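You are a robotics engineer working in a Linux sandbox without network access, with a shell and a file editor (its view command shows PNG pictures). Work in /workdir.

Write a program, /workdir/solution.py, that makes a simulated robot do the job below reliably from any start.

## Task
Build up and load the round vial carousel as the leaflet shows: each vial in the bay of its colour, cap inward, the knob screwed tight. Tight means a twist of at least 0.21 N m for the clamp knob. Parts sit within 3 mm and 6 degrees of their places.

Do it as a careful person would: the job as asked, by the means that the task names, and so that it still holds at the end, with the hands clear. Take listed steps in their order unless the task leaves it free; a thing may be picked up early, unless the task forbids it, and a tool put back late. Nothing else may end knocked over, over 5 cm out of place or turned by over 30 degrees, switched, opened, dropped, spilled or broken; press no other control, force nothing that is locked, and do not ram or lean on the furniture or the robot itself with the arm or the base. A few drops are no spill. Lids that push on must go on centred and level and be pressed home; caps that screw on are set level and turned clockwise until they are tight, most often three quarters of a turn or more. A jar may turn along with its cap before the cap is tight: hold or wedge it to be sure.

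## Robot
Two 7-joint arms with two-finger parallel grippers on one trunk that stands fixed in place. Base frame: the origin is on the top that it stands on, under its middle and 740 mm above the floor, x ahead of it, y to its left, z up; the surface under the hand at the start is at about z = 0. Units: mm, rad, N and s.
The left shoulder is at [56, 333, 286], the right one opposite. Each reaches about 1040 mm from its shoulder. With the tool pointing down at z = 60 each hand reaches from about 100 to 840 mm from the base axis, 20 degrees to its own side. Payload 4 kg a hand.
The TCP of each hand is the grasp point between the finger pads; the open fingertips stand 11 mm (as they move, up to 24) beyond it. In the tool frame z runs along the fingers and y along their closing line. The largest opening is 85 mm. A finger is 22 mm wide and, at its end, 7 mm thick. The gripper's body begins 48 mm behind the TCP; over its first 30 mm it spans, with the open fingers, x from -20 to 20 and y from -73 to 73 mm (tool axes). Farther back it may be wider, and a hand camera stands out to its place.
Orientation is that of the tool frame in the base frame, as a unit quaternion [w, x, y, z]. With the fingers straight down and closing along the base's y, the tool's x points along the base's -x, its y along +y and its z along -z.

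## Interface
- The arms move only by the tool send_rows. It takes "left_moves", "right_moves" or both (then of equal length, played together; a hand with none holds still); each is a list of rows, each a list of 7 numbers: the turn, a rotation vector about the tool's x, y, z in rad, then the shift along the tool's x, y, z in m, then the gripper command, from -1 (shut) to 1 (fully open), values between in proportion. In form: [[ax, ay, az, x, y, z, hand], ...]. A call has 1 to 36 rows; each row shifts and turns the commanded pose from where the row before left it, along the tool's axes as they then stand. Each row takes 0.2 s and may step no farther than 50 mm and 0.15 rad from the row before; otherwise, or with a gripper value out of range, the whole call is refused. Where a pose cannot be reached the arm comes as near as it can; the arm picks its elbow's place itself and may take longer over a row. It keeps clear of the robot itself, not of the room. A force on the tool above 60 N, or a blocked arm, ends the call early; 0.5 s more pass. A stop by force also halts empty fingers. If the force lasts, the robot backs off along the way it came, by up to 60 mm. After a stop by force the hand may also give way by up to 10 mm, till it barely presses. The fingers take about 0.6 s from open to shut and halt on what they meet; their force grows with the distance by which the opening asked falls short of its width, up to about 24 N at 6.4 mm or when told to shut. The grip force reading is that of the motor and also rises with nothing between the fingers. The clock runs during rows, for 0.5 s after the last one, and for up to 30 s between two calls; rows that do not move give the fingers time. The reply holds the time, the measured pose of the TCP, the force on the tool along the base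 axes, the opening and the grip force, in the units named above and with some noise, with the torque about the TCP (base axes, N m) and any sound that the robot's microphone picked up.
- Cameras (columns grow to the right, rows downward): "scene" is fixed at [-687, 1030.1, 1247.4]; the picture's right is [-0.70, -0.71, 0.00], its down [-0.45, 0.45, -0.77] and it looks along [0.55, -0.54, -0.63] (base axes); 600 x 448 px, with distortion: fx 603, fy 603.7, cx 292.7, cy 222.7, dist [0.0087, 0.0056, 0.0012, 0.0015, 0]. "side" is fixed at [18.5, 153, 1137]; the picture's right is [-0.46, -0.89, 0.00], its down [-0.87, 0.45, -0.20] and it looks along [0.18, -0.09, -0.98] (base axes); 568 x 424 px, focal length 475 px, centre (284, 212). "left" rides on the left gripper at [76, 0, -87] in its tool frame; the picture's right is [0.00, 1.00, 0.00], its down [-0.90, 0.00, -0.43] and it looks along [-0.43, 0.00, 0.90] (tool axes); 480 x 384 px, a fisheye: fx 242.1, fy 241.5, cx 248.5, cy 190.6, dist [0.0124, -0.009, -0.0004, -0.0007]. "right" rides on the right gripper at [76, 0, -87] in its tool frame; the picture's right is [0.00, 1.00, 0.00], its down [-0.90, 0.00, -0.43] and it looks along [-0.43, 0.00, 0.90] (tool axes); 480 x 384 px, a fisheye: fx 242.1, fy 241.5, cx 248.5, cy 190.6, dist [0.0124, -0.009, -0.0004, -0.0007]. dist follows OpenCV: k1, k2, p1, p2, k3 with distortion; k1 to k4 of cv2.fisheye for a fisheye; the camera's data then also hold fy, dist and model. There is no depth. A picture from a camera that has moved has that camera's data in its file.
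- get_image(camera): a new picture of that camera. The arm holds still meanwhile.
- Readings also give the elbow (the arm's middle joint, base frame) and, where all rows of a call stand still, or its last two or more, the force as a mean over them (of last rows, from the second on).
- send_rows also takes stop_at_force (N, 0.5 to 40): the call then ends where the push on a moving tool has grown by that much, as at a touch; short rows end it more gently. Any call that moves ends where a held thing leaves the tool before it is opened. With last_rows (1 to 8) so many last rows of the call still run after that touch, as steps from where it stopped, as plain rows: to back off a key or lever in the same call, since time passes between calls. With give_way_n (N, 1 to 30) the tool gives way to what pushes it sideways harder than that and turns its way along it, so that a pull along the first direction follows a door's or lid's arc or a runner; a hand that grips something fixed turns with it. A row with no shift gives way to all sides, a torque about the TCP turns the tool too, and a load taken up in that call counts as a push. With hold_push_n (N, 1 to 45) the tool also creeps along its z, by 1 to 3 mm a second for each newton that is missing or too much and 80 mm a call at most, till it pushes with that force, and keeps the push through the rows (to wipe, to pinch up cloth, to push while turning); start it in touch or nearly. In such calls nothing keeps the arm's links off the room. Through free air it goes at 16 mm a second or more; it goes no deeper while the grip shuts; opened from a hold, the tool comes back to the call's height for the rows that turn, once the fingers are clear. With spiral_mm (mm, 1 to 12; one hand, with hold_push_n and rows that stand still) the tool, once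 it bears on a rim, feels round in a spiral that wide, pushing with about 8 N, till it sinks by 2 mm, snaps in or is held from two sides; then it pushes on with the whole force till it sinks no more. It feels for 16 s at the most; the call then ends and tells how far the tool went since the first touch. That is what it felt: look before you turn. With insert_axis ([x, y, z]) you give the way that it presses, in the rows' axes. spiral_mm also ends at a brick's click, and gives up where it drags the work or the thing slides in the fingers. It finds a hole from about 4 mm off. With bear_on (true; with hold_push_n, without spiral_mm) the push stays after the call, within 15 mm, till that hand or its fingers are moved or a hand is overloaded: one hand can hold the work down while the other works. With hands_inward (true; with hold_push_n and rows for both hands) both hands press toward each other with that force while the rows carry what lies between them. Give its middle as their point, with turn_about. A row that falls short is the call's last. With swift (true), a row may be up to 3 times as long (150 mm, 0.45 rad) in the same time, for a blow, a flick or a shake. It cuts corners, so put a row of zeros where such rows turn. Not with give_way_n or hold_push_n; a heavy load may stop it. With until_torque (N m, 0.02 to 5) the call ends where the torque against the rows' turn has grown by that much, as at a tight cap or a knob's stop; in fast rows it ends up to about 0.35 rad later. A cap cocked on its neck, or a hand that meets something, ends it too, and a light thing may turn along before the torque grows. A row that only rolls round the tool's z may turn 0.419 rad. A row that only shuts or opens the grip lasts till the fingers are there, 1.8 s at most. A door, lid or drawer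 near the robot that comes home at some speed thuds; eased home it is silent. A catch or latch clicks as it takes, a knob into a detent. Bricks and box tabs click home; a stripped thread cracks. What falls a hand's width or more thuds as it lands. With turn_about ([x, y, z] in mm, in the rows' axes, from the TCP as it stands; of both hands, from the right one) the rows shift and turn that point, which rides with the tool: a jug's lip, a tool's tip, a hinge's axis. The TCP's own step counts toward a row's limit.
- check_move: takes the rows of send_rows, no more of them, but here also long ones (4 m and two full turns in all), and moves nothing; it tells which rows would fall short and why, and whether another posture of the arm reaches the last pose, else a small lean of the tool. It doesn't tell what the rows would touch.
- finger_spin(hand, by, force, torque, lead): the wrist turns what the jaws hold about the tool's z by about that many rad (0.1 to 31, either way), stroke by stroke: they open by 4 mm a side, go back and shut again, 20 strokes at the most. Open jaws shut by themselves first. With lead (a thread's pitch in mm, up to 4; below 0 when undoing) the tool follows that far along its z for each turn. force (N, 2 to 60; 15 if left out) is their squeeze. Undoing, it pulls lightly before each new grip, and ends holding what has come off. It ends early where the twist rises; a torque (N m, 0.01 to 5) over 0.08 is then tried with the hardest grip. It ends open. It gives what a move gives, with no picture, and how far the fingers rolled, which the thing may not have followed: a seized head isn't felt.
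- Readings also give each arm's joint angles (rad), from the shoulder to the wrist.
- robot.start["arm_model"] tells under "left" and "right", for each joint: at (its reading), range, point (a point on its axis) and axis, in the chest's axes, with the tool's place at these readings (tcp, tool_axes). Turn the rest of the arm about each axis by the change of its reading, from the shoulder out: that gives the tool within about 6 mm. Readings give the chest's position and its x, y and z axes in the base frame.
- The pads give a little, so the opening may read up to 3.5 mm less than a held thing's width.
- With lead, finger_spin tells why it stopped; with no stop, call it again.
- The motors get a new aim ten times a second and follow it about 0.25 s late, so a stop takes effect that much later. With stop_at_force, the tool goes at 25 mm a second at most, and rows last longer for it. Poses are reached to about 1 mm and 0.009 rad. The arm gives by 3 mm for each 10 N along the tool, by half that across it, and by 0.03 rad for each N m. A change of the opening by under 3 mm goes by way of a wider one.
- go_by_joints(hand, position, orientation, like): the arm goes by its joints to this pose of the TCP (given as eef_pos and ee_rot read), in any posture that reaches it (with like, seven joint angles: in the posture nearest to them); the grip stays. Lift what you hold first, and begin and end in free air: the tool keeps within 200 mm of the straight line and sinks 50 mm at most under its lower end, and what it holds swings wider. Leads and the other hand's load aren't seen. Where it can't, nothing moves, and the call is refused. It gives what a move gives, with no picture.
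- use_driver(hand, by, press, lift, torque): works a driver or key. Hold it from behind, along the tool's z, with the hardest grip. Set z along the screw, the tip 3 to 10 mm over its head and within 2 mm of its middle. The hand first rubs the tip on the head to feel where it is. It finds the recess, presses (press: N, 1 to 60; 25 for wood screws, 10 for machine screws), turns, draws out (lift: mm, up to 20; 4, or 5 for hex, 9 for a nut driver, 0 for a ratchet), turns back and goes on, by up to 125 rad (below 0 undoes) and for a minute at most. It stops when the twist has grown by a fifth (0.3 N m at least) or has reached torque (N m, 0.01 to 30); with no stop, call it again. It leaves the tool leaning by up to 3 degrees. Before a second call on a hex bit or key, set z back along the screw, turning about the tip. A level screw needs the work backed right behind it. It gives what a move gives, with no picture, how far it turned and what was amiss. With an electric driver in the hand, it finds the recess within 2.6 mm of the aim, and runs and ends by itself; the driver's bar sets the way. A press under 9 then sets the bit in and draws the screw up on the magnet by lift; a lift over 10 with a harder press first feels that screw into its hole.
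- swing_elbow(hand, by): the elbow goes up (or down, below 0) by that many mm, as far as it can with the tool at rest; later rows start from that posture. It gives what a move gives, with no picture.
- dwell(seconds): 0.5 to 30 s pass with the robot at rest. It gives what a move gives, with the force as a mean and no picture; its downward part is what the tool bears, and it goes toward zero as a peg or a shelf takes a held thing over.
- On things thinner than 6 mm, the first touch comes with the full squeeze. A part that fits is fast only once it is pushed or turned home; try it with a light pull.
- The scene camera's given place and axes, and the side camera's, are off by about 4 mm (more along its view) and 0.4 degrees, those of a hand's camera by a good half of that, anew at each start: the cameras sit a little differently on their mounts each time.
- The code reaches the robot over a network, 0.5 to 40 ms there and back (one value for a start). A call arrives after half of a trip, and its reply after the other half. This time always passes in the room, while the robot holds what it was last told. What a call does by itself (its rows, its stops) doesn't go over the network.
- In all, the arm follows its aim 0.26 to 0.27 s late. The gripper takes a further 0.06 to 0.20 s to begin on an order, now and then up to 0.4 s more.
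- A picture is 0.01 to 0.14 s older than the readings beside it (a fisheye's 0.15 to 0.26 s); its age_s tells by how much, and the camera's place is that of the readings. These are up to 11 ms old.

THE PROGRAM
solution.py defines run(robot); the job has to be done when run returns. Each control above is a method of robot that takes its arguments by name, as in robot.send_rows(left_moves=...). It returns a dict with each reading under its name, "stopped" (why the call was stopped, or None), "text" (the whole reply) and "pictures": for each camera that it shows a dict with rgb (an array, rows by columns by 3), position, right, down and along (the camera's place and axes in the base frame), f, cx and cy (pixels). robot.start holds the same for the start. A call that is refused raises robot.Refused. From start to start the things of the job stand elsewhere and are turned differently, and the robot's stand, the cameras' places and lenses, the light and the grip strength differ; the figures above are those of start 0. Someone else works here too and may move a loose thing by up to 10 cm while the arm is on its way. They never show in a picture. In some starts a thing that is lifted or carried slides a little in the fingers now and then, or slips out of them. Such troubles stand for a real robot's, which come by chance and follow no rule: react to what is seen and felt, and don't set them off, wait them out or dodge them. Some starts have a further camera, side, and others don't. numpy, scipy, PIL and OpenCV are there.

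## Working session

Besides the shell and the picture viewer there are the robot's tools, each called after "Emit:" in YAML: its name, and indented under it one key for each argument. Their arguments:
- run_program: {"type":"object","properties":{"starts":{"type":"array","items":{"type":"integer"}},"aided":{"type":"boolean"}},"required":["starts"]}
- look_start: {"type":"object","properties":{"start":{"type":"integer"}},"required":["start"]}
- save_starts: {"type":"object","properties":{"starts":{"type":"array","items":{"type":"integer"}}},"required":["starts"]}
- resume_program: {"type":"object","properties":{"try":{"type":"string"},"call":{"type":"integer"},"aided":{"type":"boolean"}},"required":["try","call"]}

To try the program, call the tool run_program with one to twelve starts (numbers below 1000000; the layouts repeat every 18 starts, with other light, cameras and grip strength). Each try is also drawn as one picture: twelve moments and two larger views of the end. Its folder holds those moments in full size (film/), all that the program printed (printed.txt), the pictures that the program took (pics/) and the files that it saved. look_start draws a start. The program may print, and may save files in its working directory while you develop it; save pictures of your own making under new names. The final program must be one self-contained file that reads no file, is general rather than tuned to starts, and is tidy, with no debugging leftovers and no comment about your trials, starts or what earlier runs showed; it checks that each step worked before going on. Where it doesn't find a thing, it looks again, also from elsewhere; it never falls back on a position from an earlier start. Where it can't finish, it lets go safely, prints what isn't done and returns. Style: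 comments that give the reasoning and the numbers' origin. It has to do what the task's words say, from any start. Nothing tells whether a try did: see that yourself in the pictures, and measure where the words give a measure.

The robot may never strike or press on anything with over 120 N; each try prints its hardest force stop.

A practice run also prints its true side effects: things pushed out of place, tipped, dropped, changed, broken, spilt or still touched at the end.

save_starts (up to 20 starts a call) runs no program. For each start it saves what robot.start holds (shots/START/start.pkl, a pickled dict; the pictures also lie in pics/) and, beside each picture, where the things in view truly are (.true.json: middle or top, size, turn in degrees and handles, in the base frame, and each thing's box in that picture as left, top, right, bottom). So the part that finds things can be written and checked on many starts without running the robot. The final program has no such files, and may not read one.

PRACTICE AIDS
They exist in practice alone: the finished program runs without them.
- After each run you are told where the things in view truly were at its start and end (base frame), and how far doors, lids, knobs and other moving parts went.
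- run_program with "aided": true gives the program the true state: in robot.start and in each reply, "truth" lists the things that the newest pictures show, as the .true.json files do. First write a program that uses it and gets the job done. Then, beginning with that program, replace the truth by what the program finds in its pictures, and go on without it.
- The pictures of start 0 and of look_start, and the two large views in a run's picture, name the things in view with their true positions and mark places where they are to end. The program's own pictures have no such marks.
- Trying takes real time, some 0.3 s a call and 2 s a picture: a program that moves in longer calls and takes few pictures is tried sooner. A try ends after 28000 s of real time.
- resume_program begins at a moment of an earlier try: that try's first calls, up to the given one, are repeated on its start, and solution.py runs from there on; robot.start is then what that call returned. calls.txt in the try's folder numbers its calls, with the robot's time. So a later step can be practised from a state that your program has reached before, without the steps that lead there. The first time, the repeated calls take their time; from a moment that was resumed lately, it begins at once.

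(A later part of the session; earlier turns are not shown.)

```bash
cd /workdir && ls && wc -l prog/* && tail -40 tmp/near.txt && ps aux | grep -c bench.py
```

```text
__pycache__
bench.py
build.sh
cal0.py
cal1.py
cal2.py
dev.py
drops.py
e1.py
e10.py
e11.py
e12.py
e13.py
e14.py
e15.py
e16.py
e2.py
e3.py
e4.py
e5.py
e6.py
e7.py
e8.py
e9.py
ed.py
endt.py
endv.py
lab.py
lg.sh
low.py
meas.py
mkres.py
mock.py
pics
prog
runs
shots
solution.py
src
start0
t1.py
t10.py
t11.py
t12.py
t13.py
t14.py
t15.py
t16.py
t2.py
t20.py
t21.py
t22.py
t23.py
t24.py
t25.py
t26.py
t27.py
t28.py
t29.py
t3.py
t30.py
t31.py
t32.py
t33.py
t34.py
t35.py
t36.py
t37.py
t38.py
t39.py
t4.py
t40.py
t41.py
t42.py
t43.py
t44.py
t45.py
t46.py
t47.py
t48.py
t49.py
t5.py
t50.py
t51.py
t6.py
t7.py
t8.py
t9.py
t_dbg.py
t_disc.py
t_ik.py
t_mock.py
t_park.py
tmp
truth.py
v.py
   179 prog/a_geometry.py
   125 prog/b_robot.py
   237 prog/c_vision.py
   297 prog/d_kit.py
   221 prog/e_arm.py
   192 prog/f_table.py
   157 prog/f_xfallen.py
   339 prog/g_cell.py
   249 prog/h_plan.py
   383 prog/i_job.py
  2379 total
HIT  26/1029 #992 fin 4vc 0.87 [376.5 296.1   1.5] yaw 176 tilt 90 err 1 cpu 15  was 0.62
HIT  26/1029 #1028 fin 4v 0.82 [376.8 296.2   1.5] yaw 176 tilt 90 err 1 cpu 16  was 0.56
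HIT  26/1029 #1040 fin 4vc 0.89 [376.7 296.    1.5] yaw 176 tilt 90 err 1 cpu 16  was 0.62
HIT  26/1029 #1064 fin 4vc 0.74 [377.2 295.6   1.5] yaw 176 tilt 90 err 1 cpu 18  was 0.63
HIT  26/1029 #1076 fin 4v 0.86 [376.8 296.    1.5] yaw 176 tilt 90 err 1 cpu 17  was 0.59
HIT  26/1029 #1088 fin 4vc 0.87 [376.8 295.9   1.5] yaw 176 tilt 90 err 1 cpu 16  was 0.64
HIT  26/1029 #1100 fin 4v 0.81 [377.  295.9   1.5] yaw 176 tilt 90 err 1 cpu 16  was 0.61
HIT  26/1029 #1112 fin 4vc 0.73 [377.3 295.8   1.5] yaw 176 tilt 90 err 1 cpu 17  was 0.60
HIT  26/1029 #1124 fin 4v 0.86 [376.6 296.    1.5] yaw 176 tilt 90 err 1 cpu 15  was 0.62
HIT  26/1029 #1136 fin 4vc 0.87 [376.8 296.1   1.5] yaw 176 tilt 90 err 1 cpu 15  was 0.62
HIT  26/1029 #1148 fin 4v 0.80 [377.  295.9   1.5] yaw 176 tilt 90 err 0 cpu 16  was 0.60
HIT  26/1029 #1172 fin 4v 0.88 [376.7 296.1   1.5] yaw 176 tilt 90 err 1 cpu 16  was 0.58
HIT  26/1029 #1184 fin 4vc 0.81 [376.9 296.1   1.5] yaw 177 tilt 90 err 1 cpu 15  was 0.64
HIT  26/1029 #1196 fin 4v 0.77 [377.3 296.    1.5] yaw 176 tilt 90 err 1 cpu 16  was 0.56
HIT  26/1046 #360 end stop 4v 0.72 [544.  450.9  16.5] yaw 112 tilt 0 err 1 cpu 8  was 0.72
HIT  26/1046 #372 end stop 4vc 0.65 [544.1 450.9  15.4] yaw 111 tilt 1 err 2 cpu 8  was 0.65
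HIT  26/1051 #260 fin 4v 0.82 [356.4 428.3  31. ] yaw -124 tilt 0 err 1 cpu 18  was 0.83
HIT  26/1051 #272 fin 4vc 0.62 [352.6 422.5  31. ] yaw 56 tilt 180 err 6 cpu 17  was 0.85
MISS 26/1051 #329 fin 4v 0.53 [385.1 463.3  12.6] yaw 90 tilt 90 err 85 cpu 11 ([267.0, 456.0, 22.0], -90.0, 0) was 0.29
HIT  26/1051 #341 fin 4v 0.78 [193.8  35.3   1.5] yaw -1 tilt 90 err 2 cpu 13  was 0.49
HIT  26/1051 #353 fin 4vc 0.68 [193.4  35.2   1.5] yaw -1 tilt 90 err 1 cpu 12  was 0.30
HIT  26/1051 #494 fin 4v 0.72 [193.7  34.9   1.5] yaw -0 tilt 90 err 2 cpu 13  was 0.59
HIT  26/1051 #506 fin 4vc 0.69 [193.4  35.2   1.5] yaw -1 tilt 90 err 1 cpu 11  was 0.69
HIT  26/1051 #858 end stop 4v 0.92 [154.1  -3.1  16.5] yaw -0 tilt 0 err 1 cpu 7  was 0.92
HIT  26/1051 #870 end stop 4vc 0.82 [154.1  -3.2  16.5] yaw -1 tilt 0 err 1 cpu 7  was 0.82
HIT  26/1057 #307 fin 4v 0.86 [223.8 337.3  15.5] yaw -87 tilt 90 err 1 cpu 14  was 0.86
HIT  26/1057 #321 fin 4vc 0.68 [223.5 336.8  14.7] yaw -88 tilt 89 err 1 cpu 14  was 0.68
HIT  26/1057 #350 fin 4v 0.82 [224.  365.7  15.5] yaw -87 tilt 90 err 1 cpu 14  was 0.83
HIT  26/1057 #365 fin 4vc 0.69 [224.2 365.3  15.5] yaw -87 tilt 90 err 1 cpu 14  was 0.70
HIT  26/1057 #393 fin 4v 0.82 [223.8 394.2  15.5] yaw -86 tilt 90 err 1 cpu 15  was 0.82
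HIT  26/1057 #408 fin 4vc 0.70 [224.1 393.9  15.5] yaw -87 tilt 90 err 1 cpu 15  was 0.70
HIT  27/1051 #241 fin 4v 0.74 [286.1 370.7   1.2] yaw -142 tilt 86 err 2 cpu 16  was 0.33
HIT  27/1051 #253 fin 4v 0.75 [285.9 370.7   1.5] yaw -142 tilt 90 err 1 cpu 14  was 0.16
HIT  27/1051 #265 fin 4v 0.68 [285.6 370.3   1.5] yaw -142 tilt 90 err 1 cpu 16  was 0.30
HIT  27/1051 #298 fin 4vc 0.79 [286.5 369.8   1.5] yaw -142 tilt 90 err 2 cpu 14  was 0.38
105 cases

real	12m57.064s
user	24m32.083s
sys	0m43.699s
1
```

```bash
cd /workdir && cat prog/a_geometry* prog/b_robot* prog/c_vision*
```

```text
"""Build up and load the round vial carousel, in the leaflet's order.

Eight fins, four end stops, four vials, the collar, the spider and the knob go onto the disc.
Everything is found with the hand cameras, which are first calibrated on the disc's markings.
Each move is checked against a model of the table top before it is made, each part is felt
into its seat, and each result is looked at before the next step.

Lengths are in mm, angles in rad, and poses are 4 x 4 matrices in the base frame. The sizes of
the kit, the gripper and the furniture were measured in calibrated pictures and by touch.
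"""
import math
from contextlib import contextmanager
from dataclasses import dataclass, field, replace
from functools import cached_property
from itertools import combinations, product

import cv2
import numpy as np
from scipy.optimize import least_squares, linear_sum_assignment
from scipy.sparse.csgraph import dijkstra
from scipy.spatial.distance import cdist
from scipy.spatial.transform import Rotation

PI = math.pi


class Trouble(Exception):
    """A step did not work out; whoever catches this looks again and tries another way."""


class Gone(Trouble):
    """A part is not where it was. It is to be looked for at the `places`, and may be at a `likely`
    pose. If someone has `moved` it, they may have moved its holder too."""

    def __init__(self, why, part, places, likely=(), moved=False):
        super().__init__(f"the {part.kind.name} {why}")
        self.part, self.places, self.likely, self.moved = part, places, list(likely), moved


@contextmanager
def attempt():
    """Tell of a trouble and carry on after the block."""
    try:
        yield
    except Trouble as trouble:
        print(f"Trouble: {trouble}")


# ---------------------------------------------------------------------------------------------
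# Poses and solids
# ---------------------------------------------------------------------------------------------

def shift(x=0.0, y=0.0, z=0.0):
    pose = np.eye(4)
    pose[:3, 3] = x, y, z
    return pose


def turn(axis, angle):
    """The turn about "x", "y" or "z"; an array of angles gives an array of poses."""
    i, j = {"x": (1, 2), "y": (2, 0), "z": (0, 1)}[axis]
    pose = np.zeros(np.shape(angle) + (4, 4)) + np.eye(4)
    pose[..., i, i] = pose[..., j, j] = np.cos(angle)
    pose[..., j, i] = np.sin(angle)
    pose[..., i, j] = -np.sin(angle)
    return pose


def flat(x, y, yaw=0.0, z=0.0):
    return shift(x, y, z) @ turn("z", yaw)


def twist(vector):
    """The pose made of a shift (first three numbers) and a rotation vector (last three)."""
    pose = shift(*vector[:3])
    pose[:3, :3] = Rotation.from_rotvec(vector[3:]).as_matrix()
    return pose


def untwist(pose):
    return np.r_[pose[:3, 3], Rotation.from_matrix(pose[:3, :3]).as_rotvec()]


def inverse(pose):
    return np.linalg.inv(pose)


def carry(pose, points):
    """Points given in the pose's own frame, in the frame that the pose is given in."""
    return points @ np.swapaxes(pose[..., :3, :3], -1, -2) + pose[..., None, :3, 3]


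def about(point, pose):
    """The same turn or shift, made about a point instead of the origin."""
    return shift(*point) @ pose @ shift(*-np.asarray(point))


def yaw_of(pose):
    return math.atan2(pose[1, 0], pose[0, 0])


def wrap(angle):
    return (angle + PI) % (2 * PI) - PI


def length(vectors):
    return np.linalg.norm(vectors, axis=-1)


def apart(a, b):
    """The distance between two poses as seen from above."""
    return float(length(a[:2, 3] - b[:2, 3]))


def gap_between(a, b):
    """The distance between two poses, a turn counting as the arc that it makes 70 mm out."""
    return length(untwist(inverse(a) @ b) * (1, 1, 1, 70, 70, 70))


def first_of(entry):
    return entry[0]


def cheapest_way(costs):
    """The stops after stop 0 on the cheapest way to stop 1; none if there is no way.
    costs[i, j] is what the step from i to j costs, or infinite."""
    before = dijkstra(costs, indices=0, return_predecessors=True)[1]
    way = [1]
    while before[way[0]] > 0:
        way.insert(0, before[way[0]])
    return way if before[1] >= 0 else []


def box(x, y, z, rounding=0.0, frame=np.eye(4)):
    """A solid between the given (low, high) bounds, as (frame, half sizes, rounding, coat).
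    Rounding its upright edges by half its width makes it a cylinder."""
    low, high = np.array([x, y, z], float).T
    return frame @ shift(*(low + high) / 2), (high - low) / 2, rounding, 0.0


def cylinder(radius, z, frame=np.eye(4)):
    return box((-radius, radius), (-radius, radius), z, radius, frame)


def ball(place, radius):
    """A point with a coat."""
    return shift(*place), np.zeros(3), 0.0, radius


def moved(pose, solids):
    return [(pose @ frame, *sizes) for frame, *sizes in solids]


def distance_to(solids, points):
    """The signed distance from each point to the nearest of the solids."""
    frames, halves, roundings, coats = (np.array(column) for column in zip(*solids))
    local = np.abs(carry(inverse(frames), points.reshape(-1, 3))) - halves[:, None]
    plan = local[..., :2] + roundings[:, None, None]
    side = length(np.maximum(plan, 0)) + np.minimum(plan.max(-1), 0) - roundings[:, None]
    both = np.stack([side, local[..., 2]], -1)
    signed = length(np.maximum(both, 0)) + np.minimum(both.max(-1), 0) - coats[:, None]
    return signed.min(0).reshape(points.shape[:-1])


def hidden(solids, points, eye, margin):
    """Which points the solids, grown by a margin, hide from the eye (rounding is ignored)."""
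    if not solids or not len(points):
        return np.zeros(len(points), bool)
    frames, halves, _, coats = (np.array(column) for column in zip(*solids))
    back = inverse(frames)
    start, end = carry(back, eye[None]), carry(back, points)
    halves = (halves + coats[:, None])[:, None] + margin
    way = np.where(np.abs(end - start) < 1e-9, 1e-9, end - start)
    one, two = (-halves - start) / way, (halves - start) / way
    enter, leave = np.minimum(one, two).max(-1), np.maximum(one, two).min(-1)
    # What is met only in the last few mm is what the point itself rests on or in.
    return ((enter < leave) & (leave > 0) & (enter < 1 - 4 / length(way))).any(0)


# ---------------------------------------------------------------------------------------------
# The robot's shape
# ---------------------------------------------------------------------------------------------

DOWN = np.diag([-1.0, 1.0, -1.0, 1.0])    # fingers down, closing along y, camera towards -x
CAMERA_AT = np.array([76.0, 0.0, -87.0])  # the hand camera's place in the tool frame

# From robot.start["arm_model"]: the shoulder's place, the links' lengths (the last one from the
# wrist to the TCP), the two small sideways steps in the links, and the joints' ranges, here less
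# a reserve of 0.05 rad or more. The right arm mirrors the left, and some joints count backwards.
SHOULDER = (60.0, 330.0, 285.8)
UPPER_ARM, FOREARM, HAND = 420.7, 314.4, 309.3
SHOULDER_STEP, ELBOW_STEP = 11.8, -12.8
JOINT_RANGE = np.array([2.9, 2.1, 2.9, 2.48, 2.9, 1.95, 2.95])
MIRROR = {"left": 1.0, "right": -1.0}
JOINT_SIGN = {"left": np.array([-1, 1, 1, 1, 1, 1, 1]), "right": np.array([1, 1, -1, 1, -1, 1, -1])}

# The mast between the arms: its foot, its bracket and its pole.
MAST = [cylinder(47, (0, 95)), box((-112, 76), (-29, 29), (92, 114)), cylinder(20, (95, 1200))]


def pointing(yaw, pitch=0.0):
    """A hand whose camera looks towards `yaw`, with its fingers leaning that way by `pitch`."""
    return turn("z", yaw) @ turn("y", -pitch) @ DOWN


def shoulder_of(side):
    return np.array(SHOULDER) * (1, MIRROR[side], 1)


def column_of(side):
    """The arm's upright base, with the joint on top of it."""
    foot = shift(*shoulder_of(side)[:2])
    return [cylinder(48, (0, 200), foot), cylinder(62, (200, 340), foot)]


def forward(side, joints):
    """The elbow's and the wrist's places and the tool's pose, for one posture or many."""
    q = np.moveaxis(np.asarray(joints, float) * JOINT_SIGN[side], -1, 0)
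    link = shift(*shoulder_of(side)) @ turn("z", q[0]) @ turn("y", q[1])
    link = link @ shift(y=SHOULDER_STEP * MIRROR[side]) @ turn("z", q[2])
    elbow = link @ shift(0, ELBOW_STEP * MIRROR[side], UPPER_ARM)
    wrist = elbow @ turn("y", q[3]) @ shift(z=FOREARM)
    tool = wrist @ turn("z", q[4]) @ turn("y", q[5]) @ turn("z", q[6] - PI) @ shift(z=HAND)
    return elbow[..., :3, 3], wrist[..., :3, 3], tool


def posture(side, tool):
    """The joint angles that reach the tool's pose with the elbow straight up, or None.

    With the elbow up the whole arm stays over the line from its base to its wrist, where there
    is no furniture. The links' small steps are taken up by solving again for what was missed.
    """
    aim = tool[:3, 3] - HAND * tool[:3, 2] - shoulder_of(side)
    way = aim.copy()
    for _ in range(3):
        bend = (way @ way - UPPER_ARM ** 2 - FOREARM ** 2) / (2 * UPPER_ARM * FOREARM)
        if abs(bend) > 0.95:  # keep off the stretched arm, where small moves need large ones
            return None
        elbow = math.acos(bend)
        lean = (math.atan2(length(way[:2]), way[2])
                - math.atan2(FOREARM * math.sin(elbow), UPPER_ARM + FOREARM * bend))
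        heading = math.atan2(way[1], way[0])
        if heading * MIRROR[side] < -1.6:  # the arm can't turn inwards past the mast
            return None
        rest = (turn("z", heading) @ turn("y", lean + elbow)).T @ tool
        swing, tilt = math.atan2(rest[1, 2], rest[0, 2]), math.acos(min(1.0, rest[2, 2]))
        if abs(swing) > PI / 2:
            swing, tilt = wrap(swing + PI), -tilt
        rest = (turn("z", swing) @ turn("y", tilt)).T @ rest
        joints = np.array([heading, lean, 0, elbow, swing, tilt, wrap(yaw_of(rest) + PI)])
        joints *= JOINT_SIGN[side]
        way += aim + shoulder_of(side) - forward(side, joints)[1]
    return joints if (np.abs(joints) < JOINT_RANGE).all() else None


def drawn_in(side, heading, roll, bend=2.0):
    """The posture with the upper arm upright and the fingers down, 250 to 310 mm from its base."""
    joints = np.array([heading, 0.03, 0, bend, 0, PI - 0.03 - bend, 0]) * JOINT_SIGN[side]
    joints[6] = np.clip(roll, -2.8, 2.8)
    return joints


def fingertip(width):
    """How far the fingertips stand beyond the TCP: they swing on 57 mm links, 24 mm beyond it
    when shut and 11 mm when open."""
    return math.sqrt(57.15 ** 2 - (width / 2 - 5.7) ** 2) - 32.85


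def hand_balls(width):
    """The gripper as balls (x, y, z, radius) in the tool frame. The fingers are true to size,
    since they work close to things; the rest has 3 to 8 mm to spare."""
    y, tip = width / 2, fingertip(width)
    link = 54 + width / 8
    half = [(x, y + 3.5, tip - 3, 3.3) for x in (-8, 0, 8)]
    half += [(x, y + 6.2, tip - up, 6.2) for x in (-5, 5) for up in (12, 22, 32)]
    half += [(0, y + 13, tip - 46, 15), (0, (y + 13 + link) / 2, tip / 2 - 56, 20),
             (0, link, -67, 18), (0, link, -67 - width / 4, 18), (0, 18, -74, 28),
             (58, 30, -162, 33)]
    middle = [(0, 0, z, 44) for z in (-120, -155, -190, -225, -260)]
    middle += [(-43, 0, -93, 24), (-43, 0, -113, 24), (82, 0, -98, 27), (52, 0, -117, 15)]
    return np.array(half + [(x, -y, z, r) for x, y, z, r in half] + middle, float)


def hand_solids(width):
    """What the hand hides from its own camera, in the tool frame."""
    y, tip = width / 2, fingertip(width)
    solids = [box((-20, 20), (-75, 75), (-100, -46))]
    for sign in (1, -1):
        solids += [box((-11, 11), sorted((sign * y, sign * (y + 13))), (tip - 42, tip)),
                   box((-17, 17), sorted((sign * y, sign * (y + 45))), (-50, tip - 40))]
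    return solids


def arm_balls(side, joints):
    """The middles of the balls that cover the upper arm and the forearm."""
    elbow, wrist, _ = forward(side, joints)
    base = shoulder_of(side)
    return np.stack([base + (elbow - base) * s for s in (0.3, 0.48, 0.65, 0.83, 1)]
                    + [elbow + (wrist - elbow) * s for s in (0.25, 0.5, 0.75, 1)], -2)


ARM_RADIUS = 66.0  # the links are 46 to 55 mm in radius; the rest is a reserve for the elbow's drift


# ---------------------------------------------------------------------------------------------
# Pictures, and fitting the edges of a known shape to them
# ---------------------------------------------------------------------------------------------

def sample(image, pixels):
    """The image's values at an array of (column, row), interpolated."""
    places = pixels.astype(np.float32).reshape(-1, pixels.shape[-2], 2)
    values = cv2.remap(image, places, None, cv2.INTER_LINEAR, borderMode=cv2.BORDER_REPLICATE)
    return values.reshape(pixels.shape[:-1] + image.shape[2:])


def edge_field(image, blur):
    """The strength and the direction of an image's edges, as two vectors. The first has twice
    their angle, so that it does not matter which side is the brighter; the second points to it."""
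    logs = cv2.GaussianBlur(np.log(image + 20), (0, 0), blur)
    slope = np.gradient(logs, axis=1) + 1j * np.gradient(logs, axis=0)
    lie, rise = (slope ** 2).sum(-1), slope.sum(-1) / math.sqrt(3)
    strength = np.sqrt(np.abs(lie)) + 1e-6
    scale = strength + 0.06 / blur  # any clear edge counts about the same
    lie, rise = lie / (strength * scale), rise / scale
    return np.dstack([lie.real, lie.imag, rise.real, rise.imag]).astype(np.float32)


class View:
    """One picture with its camera. `given` is where the robot says the camera is, `pose` is that
    corrected by the calibration, and `blocks` are the solids of the hand that carries it.

    A shade is (log red/green, log blue/green, log green). Taken relative to the bare table's, it
    is free of the camera's cast and of the light's strength.
    """

    def __init__(self, picture, mount=np.eye(4), table=np.zeros(3), blocks=()):
        self.given = np.eye(4)
        self.given[:3] = np.array([picture[k] for k in ("right", "down", "along", "position")]).T
        self.pose, self.table, self.blocks = self.given @ mount, table, list(blocks)
        self.focal = np.array([picture["f"], picture.get("fy", picture["f"])])
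        self.middle = np.array([picture["cx"], picture["cy"]])
        self.fisheye = picture.get("model") == "fisheye"
        self.bend = picture.get("dist", (0, 0, 0, 0))
        self.image = cv2.GaussianBlur(np.asarray(picture["rgb"], np.float32), (0, 0), 0.6)
        logs = np.log(self.image + 8)  # the 8 keeps the grain in dark places small
        tint = cv2.GaussianBlur(logs[..., ::2] - logs[..., 1:2], (0, 0), 0.6)
        self.shades = np.dstack([tint, logs[..., 1]])

    @property
    def eye(self):
        return self.pose[:3, 3]

    def project(self, points):
        local = (points - self.eye) @ self.pose[:3, :3]
        off = length(local[..., :2]) + 1e-9
        if self.fisheye:
            angle, terms = np.arctan2(off, local[..., 2]), self.bend[:4]
        else:  # the fixed cameras serve only for a first guess, so two terms are enough
            angle, terms = np.minimum(off / np.maximum(local[..., 2], 1), 2), self.bend[:2]
        radius = angle * np.polyval([*terms[::-1], 1], angle ** 2)
        return self.middle + self.focal * local[..., :2] * (radius / off)[..., None]

    def sees(self, points, solids=(), margin=1.0):
        """Which points lie in the picture (a fisheye's ends 1.08 rad off its axis), unhidden."""
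        pixels = self.project(points)
        inside = ((pixels > 3) & (pixels < np.array(self.image.shape[1::-1]) - 4)).all(-1)
        if self.fisheye:
            inside &= length(pixels - self.middle) < 1.08 * self.focal[0]
        inside[inside] = ~hidden(self.blocks + list(solids), points[inside], self.eye, margin)
        return inside

    def shade(self, points):
        return sample(self.shades, self.project(points)) - self.table

    def worth(self, points):
        """How much this view counts at points of a level face: more where its pixels are fine."""
        sight = self.eye - points
        density = self.focal[0] ** 2 * sight[..., 2] / length(sight) ** 3  # pixels a square mm
        return np.minimum(density, 1.0) ** 2

    def outline(self, rows):
        """Where edge points lie in the picture, and the direction to the right of their edges."""
        pixels = self.project(rows[:, :3])
        along = self.project(rows[:, :3] + 0.5 * rows[:, 3:6]) - pixels
        return pixels, along[:, ::-1] * (-1, 1) / (length(along)[:, None] + 1e-9)

    def edges(self, rows, reach):
        """The strongest edge within `reach` pixels across each point of an outline: where it
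        is, the outline's normal in the picture, and whether there was one."""
        pixels, across = self.outline(rows)
        along = across[:, ::-1] * (1, -1)
        steps = np.arange(-reach - 0.75, reach + 0.76, 0.25)
        line = pixels[:, None] + across[:, None] * steps[:, None]
        profile = sum(sample(self.image, line + k * along[:, None]) for k in (-1, 0, 1)) / 3
        rise = profile[:, 4:] - profile[:, :-4]
        slope = length(rise) * (rise.sum(-1) * rows[:, 13:] >= 0)
        top = slope.argmax(1)
        row, at = np.arange(len(top)), np.clip(top, 1, slope.shape[1] - 2)
        before, peak, after = (slope[row, at + k] for k in (-1, 0, 1))
        offset = steps[at + 2] + (before - after) / 8 / np.minimum(before - 2 * peak + after, -1e-6)
        # The grain makes slopes of up to 4 grey levels a pixel, and more in bright places.
        found = (top == at) & (peak > 4 + 0.02 * profile.mean((1, 2)))
        return pixels + across * offset[:, None], across, found


def edge(start, end, normal, other=None, smooth=False, spacing=3.0, dark=0):
    """Points along an edge, as rows of (point, tangent, the two faces' normals, smooth, dark).
    A smooth edge shows only as an outline; `dark` is 1 or -1 where the edge's left or right side
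    is known to be the darker. Corners are left out, since they blur."""
    start, end = np.array(start, float), np.array(end, float)
    size = length(end - start)
    tangent, inset = (end - start) / size, min(1.2, size / 2)
    count = max(1, round((size - 2 * inset) / spacing))
    other = normal if other is None else other
    return [np.r_[start + tangent * (inset + (size - 2 * inset) * (k + 0.5) / count),
                  tangent, normal, other, smooth, dark] for k in range(count)]


def marking(corners, z, spacing=3.0, dark=0):
    """The outline, anticlockwise, of a patch or a hole in a face that looks up."""
    return [row for a, b in zip(corners, corners[1:] + corners[:1])
            for row in edge((*a, z), (*b, z), (0, 0, 1), spacing=spacing, dark=dark)]


def prism(corners, low, high, smooth=False, spacing=3.0, ends=(0, 1)):
    """The edges of an upright prism whose corners are given anticlockwise."""
    rows, ring = [], np.array(corners, float)
    sides = np.roll(ring, -1, 0) - ring
    normals = np.c_[sides[:, 1], -sides[:, 0], np.zeros(len(ring))] / length(sides)[:, None]
    for k, (a, b) in enumerate(zip(ring, ring + sides)):
        for end in ends:
            z = (low, high)[end]
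            rows += edge((*a, z), (*b, z), normals[k], (0, 0, 2 * end - 1), spacing=spacing)
        rows += edge((*a, low), (*a, high), normals[k], normals[k - 1], smooth, spacing)
    return rows


def rectangle(x, y):
    return [(x[0], y[0]), (x[1], y[0]), (x[1], y[1]), (x[0], y[1])]


def circle(radius, count=24):
    return [(radius * math.cos(a), radius * math.sin(a)) for a in np.arange(count) * 2 * PI / count]


def rounded_square(half, radius):
    return [((half - radius) * sx + radius * math.cos(a), (half - radius) * sy + radius * math.sin(a))
            for k, (sx, sy) in enumerate(((1, 1), (-1, 1), (-1, -1), (1, -1)))
            for a in (k + np.array([0, 0.5, 1])) * PI / 2]


def placed(pose, rows):
    """Rows of edge points, moved by a pose."""
    rows = np.array(rows)
    directions = [rows[:, k:k + 3] @ pose[:3, :3].T for k in (3, 6, 9)]
    return np.c_[carry(pose, rows[:, :3]), np.hstack(directions), rows[:, 12:]]


def facing(rows, eye):
    """Which edge points can be seen from the eye, as far as their own faces go."""
    sight = eye - rows[:, :3]
    one, two = ((rows[:, k:k + 3] * sight).sum(1) > 0 for k in (6, 9))
    end_on = np.abs((rows[:, 3:6] * sight).sum(1)) > 0.96 * length(sight)
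    return np.where(rows[:, 12] > 0, one != two, one | two) & ~end_on


def visible(rows, pose, view, solids=()):
    """Those of a shape's edge points that the view shows when the shape has this pose."""
    there = placed(pose, rows)
    return rows[facing(there, view.eye) & view.sees(there[:, :3], solids)]


def match(rows, pose, view, reach):
    """The points of a shape that have an edge of the picture nearby, with that edge."""
    if not len(rows):
        return np.zeros((0, 3)), np.zeros((0, 2)), np.zeros((0, 2))
    pixels, across, found = view.edges(placed(pose, rows), reach)
    return rows[found, :3], pixels[found], across[found]


def misfit(matched, pose, view):
    points, pixels, across = matched
    return ((view.project(carry(pose, points)) - pixels) * across).sum(1)


def search(rows, pose, views, span, step, yaws=(0.0,), solids=(), axes=np.eye(4)):
    """The pose, within `span` of the given one along the x and y of `axes` and turned by one of
    `yaws` about their z, whose edges lie best on the views' edges; and how well, from 0 to 1."""
    ticks = np.arange(-round(span / step), round(span / step) + 1) * step
    offsets = np.array([(x, y, 0) for x in ticks for y in ticks]) @ axes[:3, :3].T
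    turned = [about(pose[:3, 3], twist(np.r_[0, 0, 0, yaw * axes[:3, 2]])) @ pose for yaw in yaws]
    totals, counts = np.zeros((len(yaws), len(offsets))), np.full((len(yaws), 1), 5.0)
    for view in views:
        pixel = length(pose[:3, 3] - view.eye) / view.focal[0]
        edges = edge_field(view.image, max(0.7, 0.6 * step / pixel))
        for k, guess in enumerate(turned):
            there = placed(guess, rows)
            there = there[facing(there, view.eye) & view.sees(there[:, :3], solids)]
            there = there[::len(there) // 250 + 1]
            if len(there):
                across, dark = view.outline(there)[1], there[:, 13:]
                angle = 2 * np.arctan2(across[:, 1], across[:, 0])
                wanted = np.c_[np.c_[np.cos(angle), np.sin(angle)] * (dark == 0), across * dark]
                values = sample(edges, view.project(there[:, :3] + offsets[:, None]))
                totals[k] += (values * wanted).sum((1, 2))
                counts[k] += len(there)
    k, best = np.unravel_index((totals / counts).argmax(), totals.shape)
    return shift(*offsets[best]) @ turned[k], (totals / counts)[k, best]


ON_TABLE = (3.0, 3.0, 0, 0, 0, 0.1)  # a thing at rest can only shift sideways and turn


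def refine(rows, pose, views, solids=(), slack=ON_TABLE, axes=np.eye(4), reach=2.0):
    """Fit a pose that is right to about `reach` pixels. `slack` tells how far it may plausibly be
    off in each shift and turn, along `axes` and about the middle of the shape.
    Gives the pose, the share of visible points that lie on an edge, and their number."""
    slack = np.array(slack, float)
    free = slack > 0
    frame = shift(*carry(pose, rows[:, :3]).mean(0) - axes[:3, 3]) @ axes
    rest = inverse(frame) @ pose
    shown = [visible(rows, pose, view, solids) for view in views]

    def posed(change):
        vector = np.zeros(6)
        vector[free] = change * slack[free]
        return frame @ twist(vector) @ rest

    def misfits(change):
        guess = posed(change)
        return np.concatenate([misfit(m, guess, v) for m, v in zip(matches, views)] + [0.3 * change])

    change = np.zeros(free.sum())
    for near in (*np.arange(reach, 1.5, -1.0), 1.25, 1.25):
        matches = [match(r, posed(change), view, near) for r, view in zip(shown, views)]
        change = least_squares(misfits, change, loss="cauchy", f_scale=max(0.4, near / 4), xtol=1e-4).x
    count = sum(len(r) for r in shown)
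    on_edge = (np.abs(misfits(change)[:-len(change)]) < 0.8).sum()
    return posed(change), on_edge / max(count, 1), count
```

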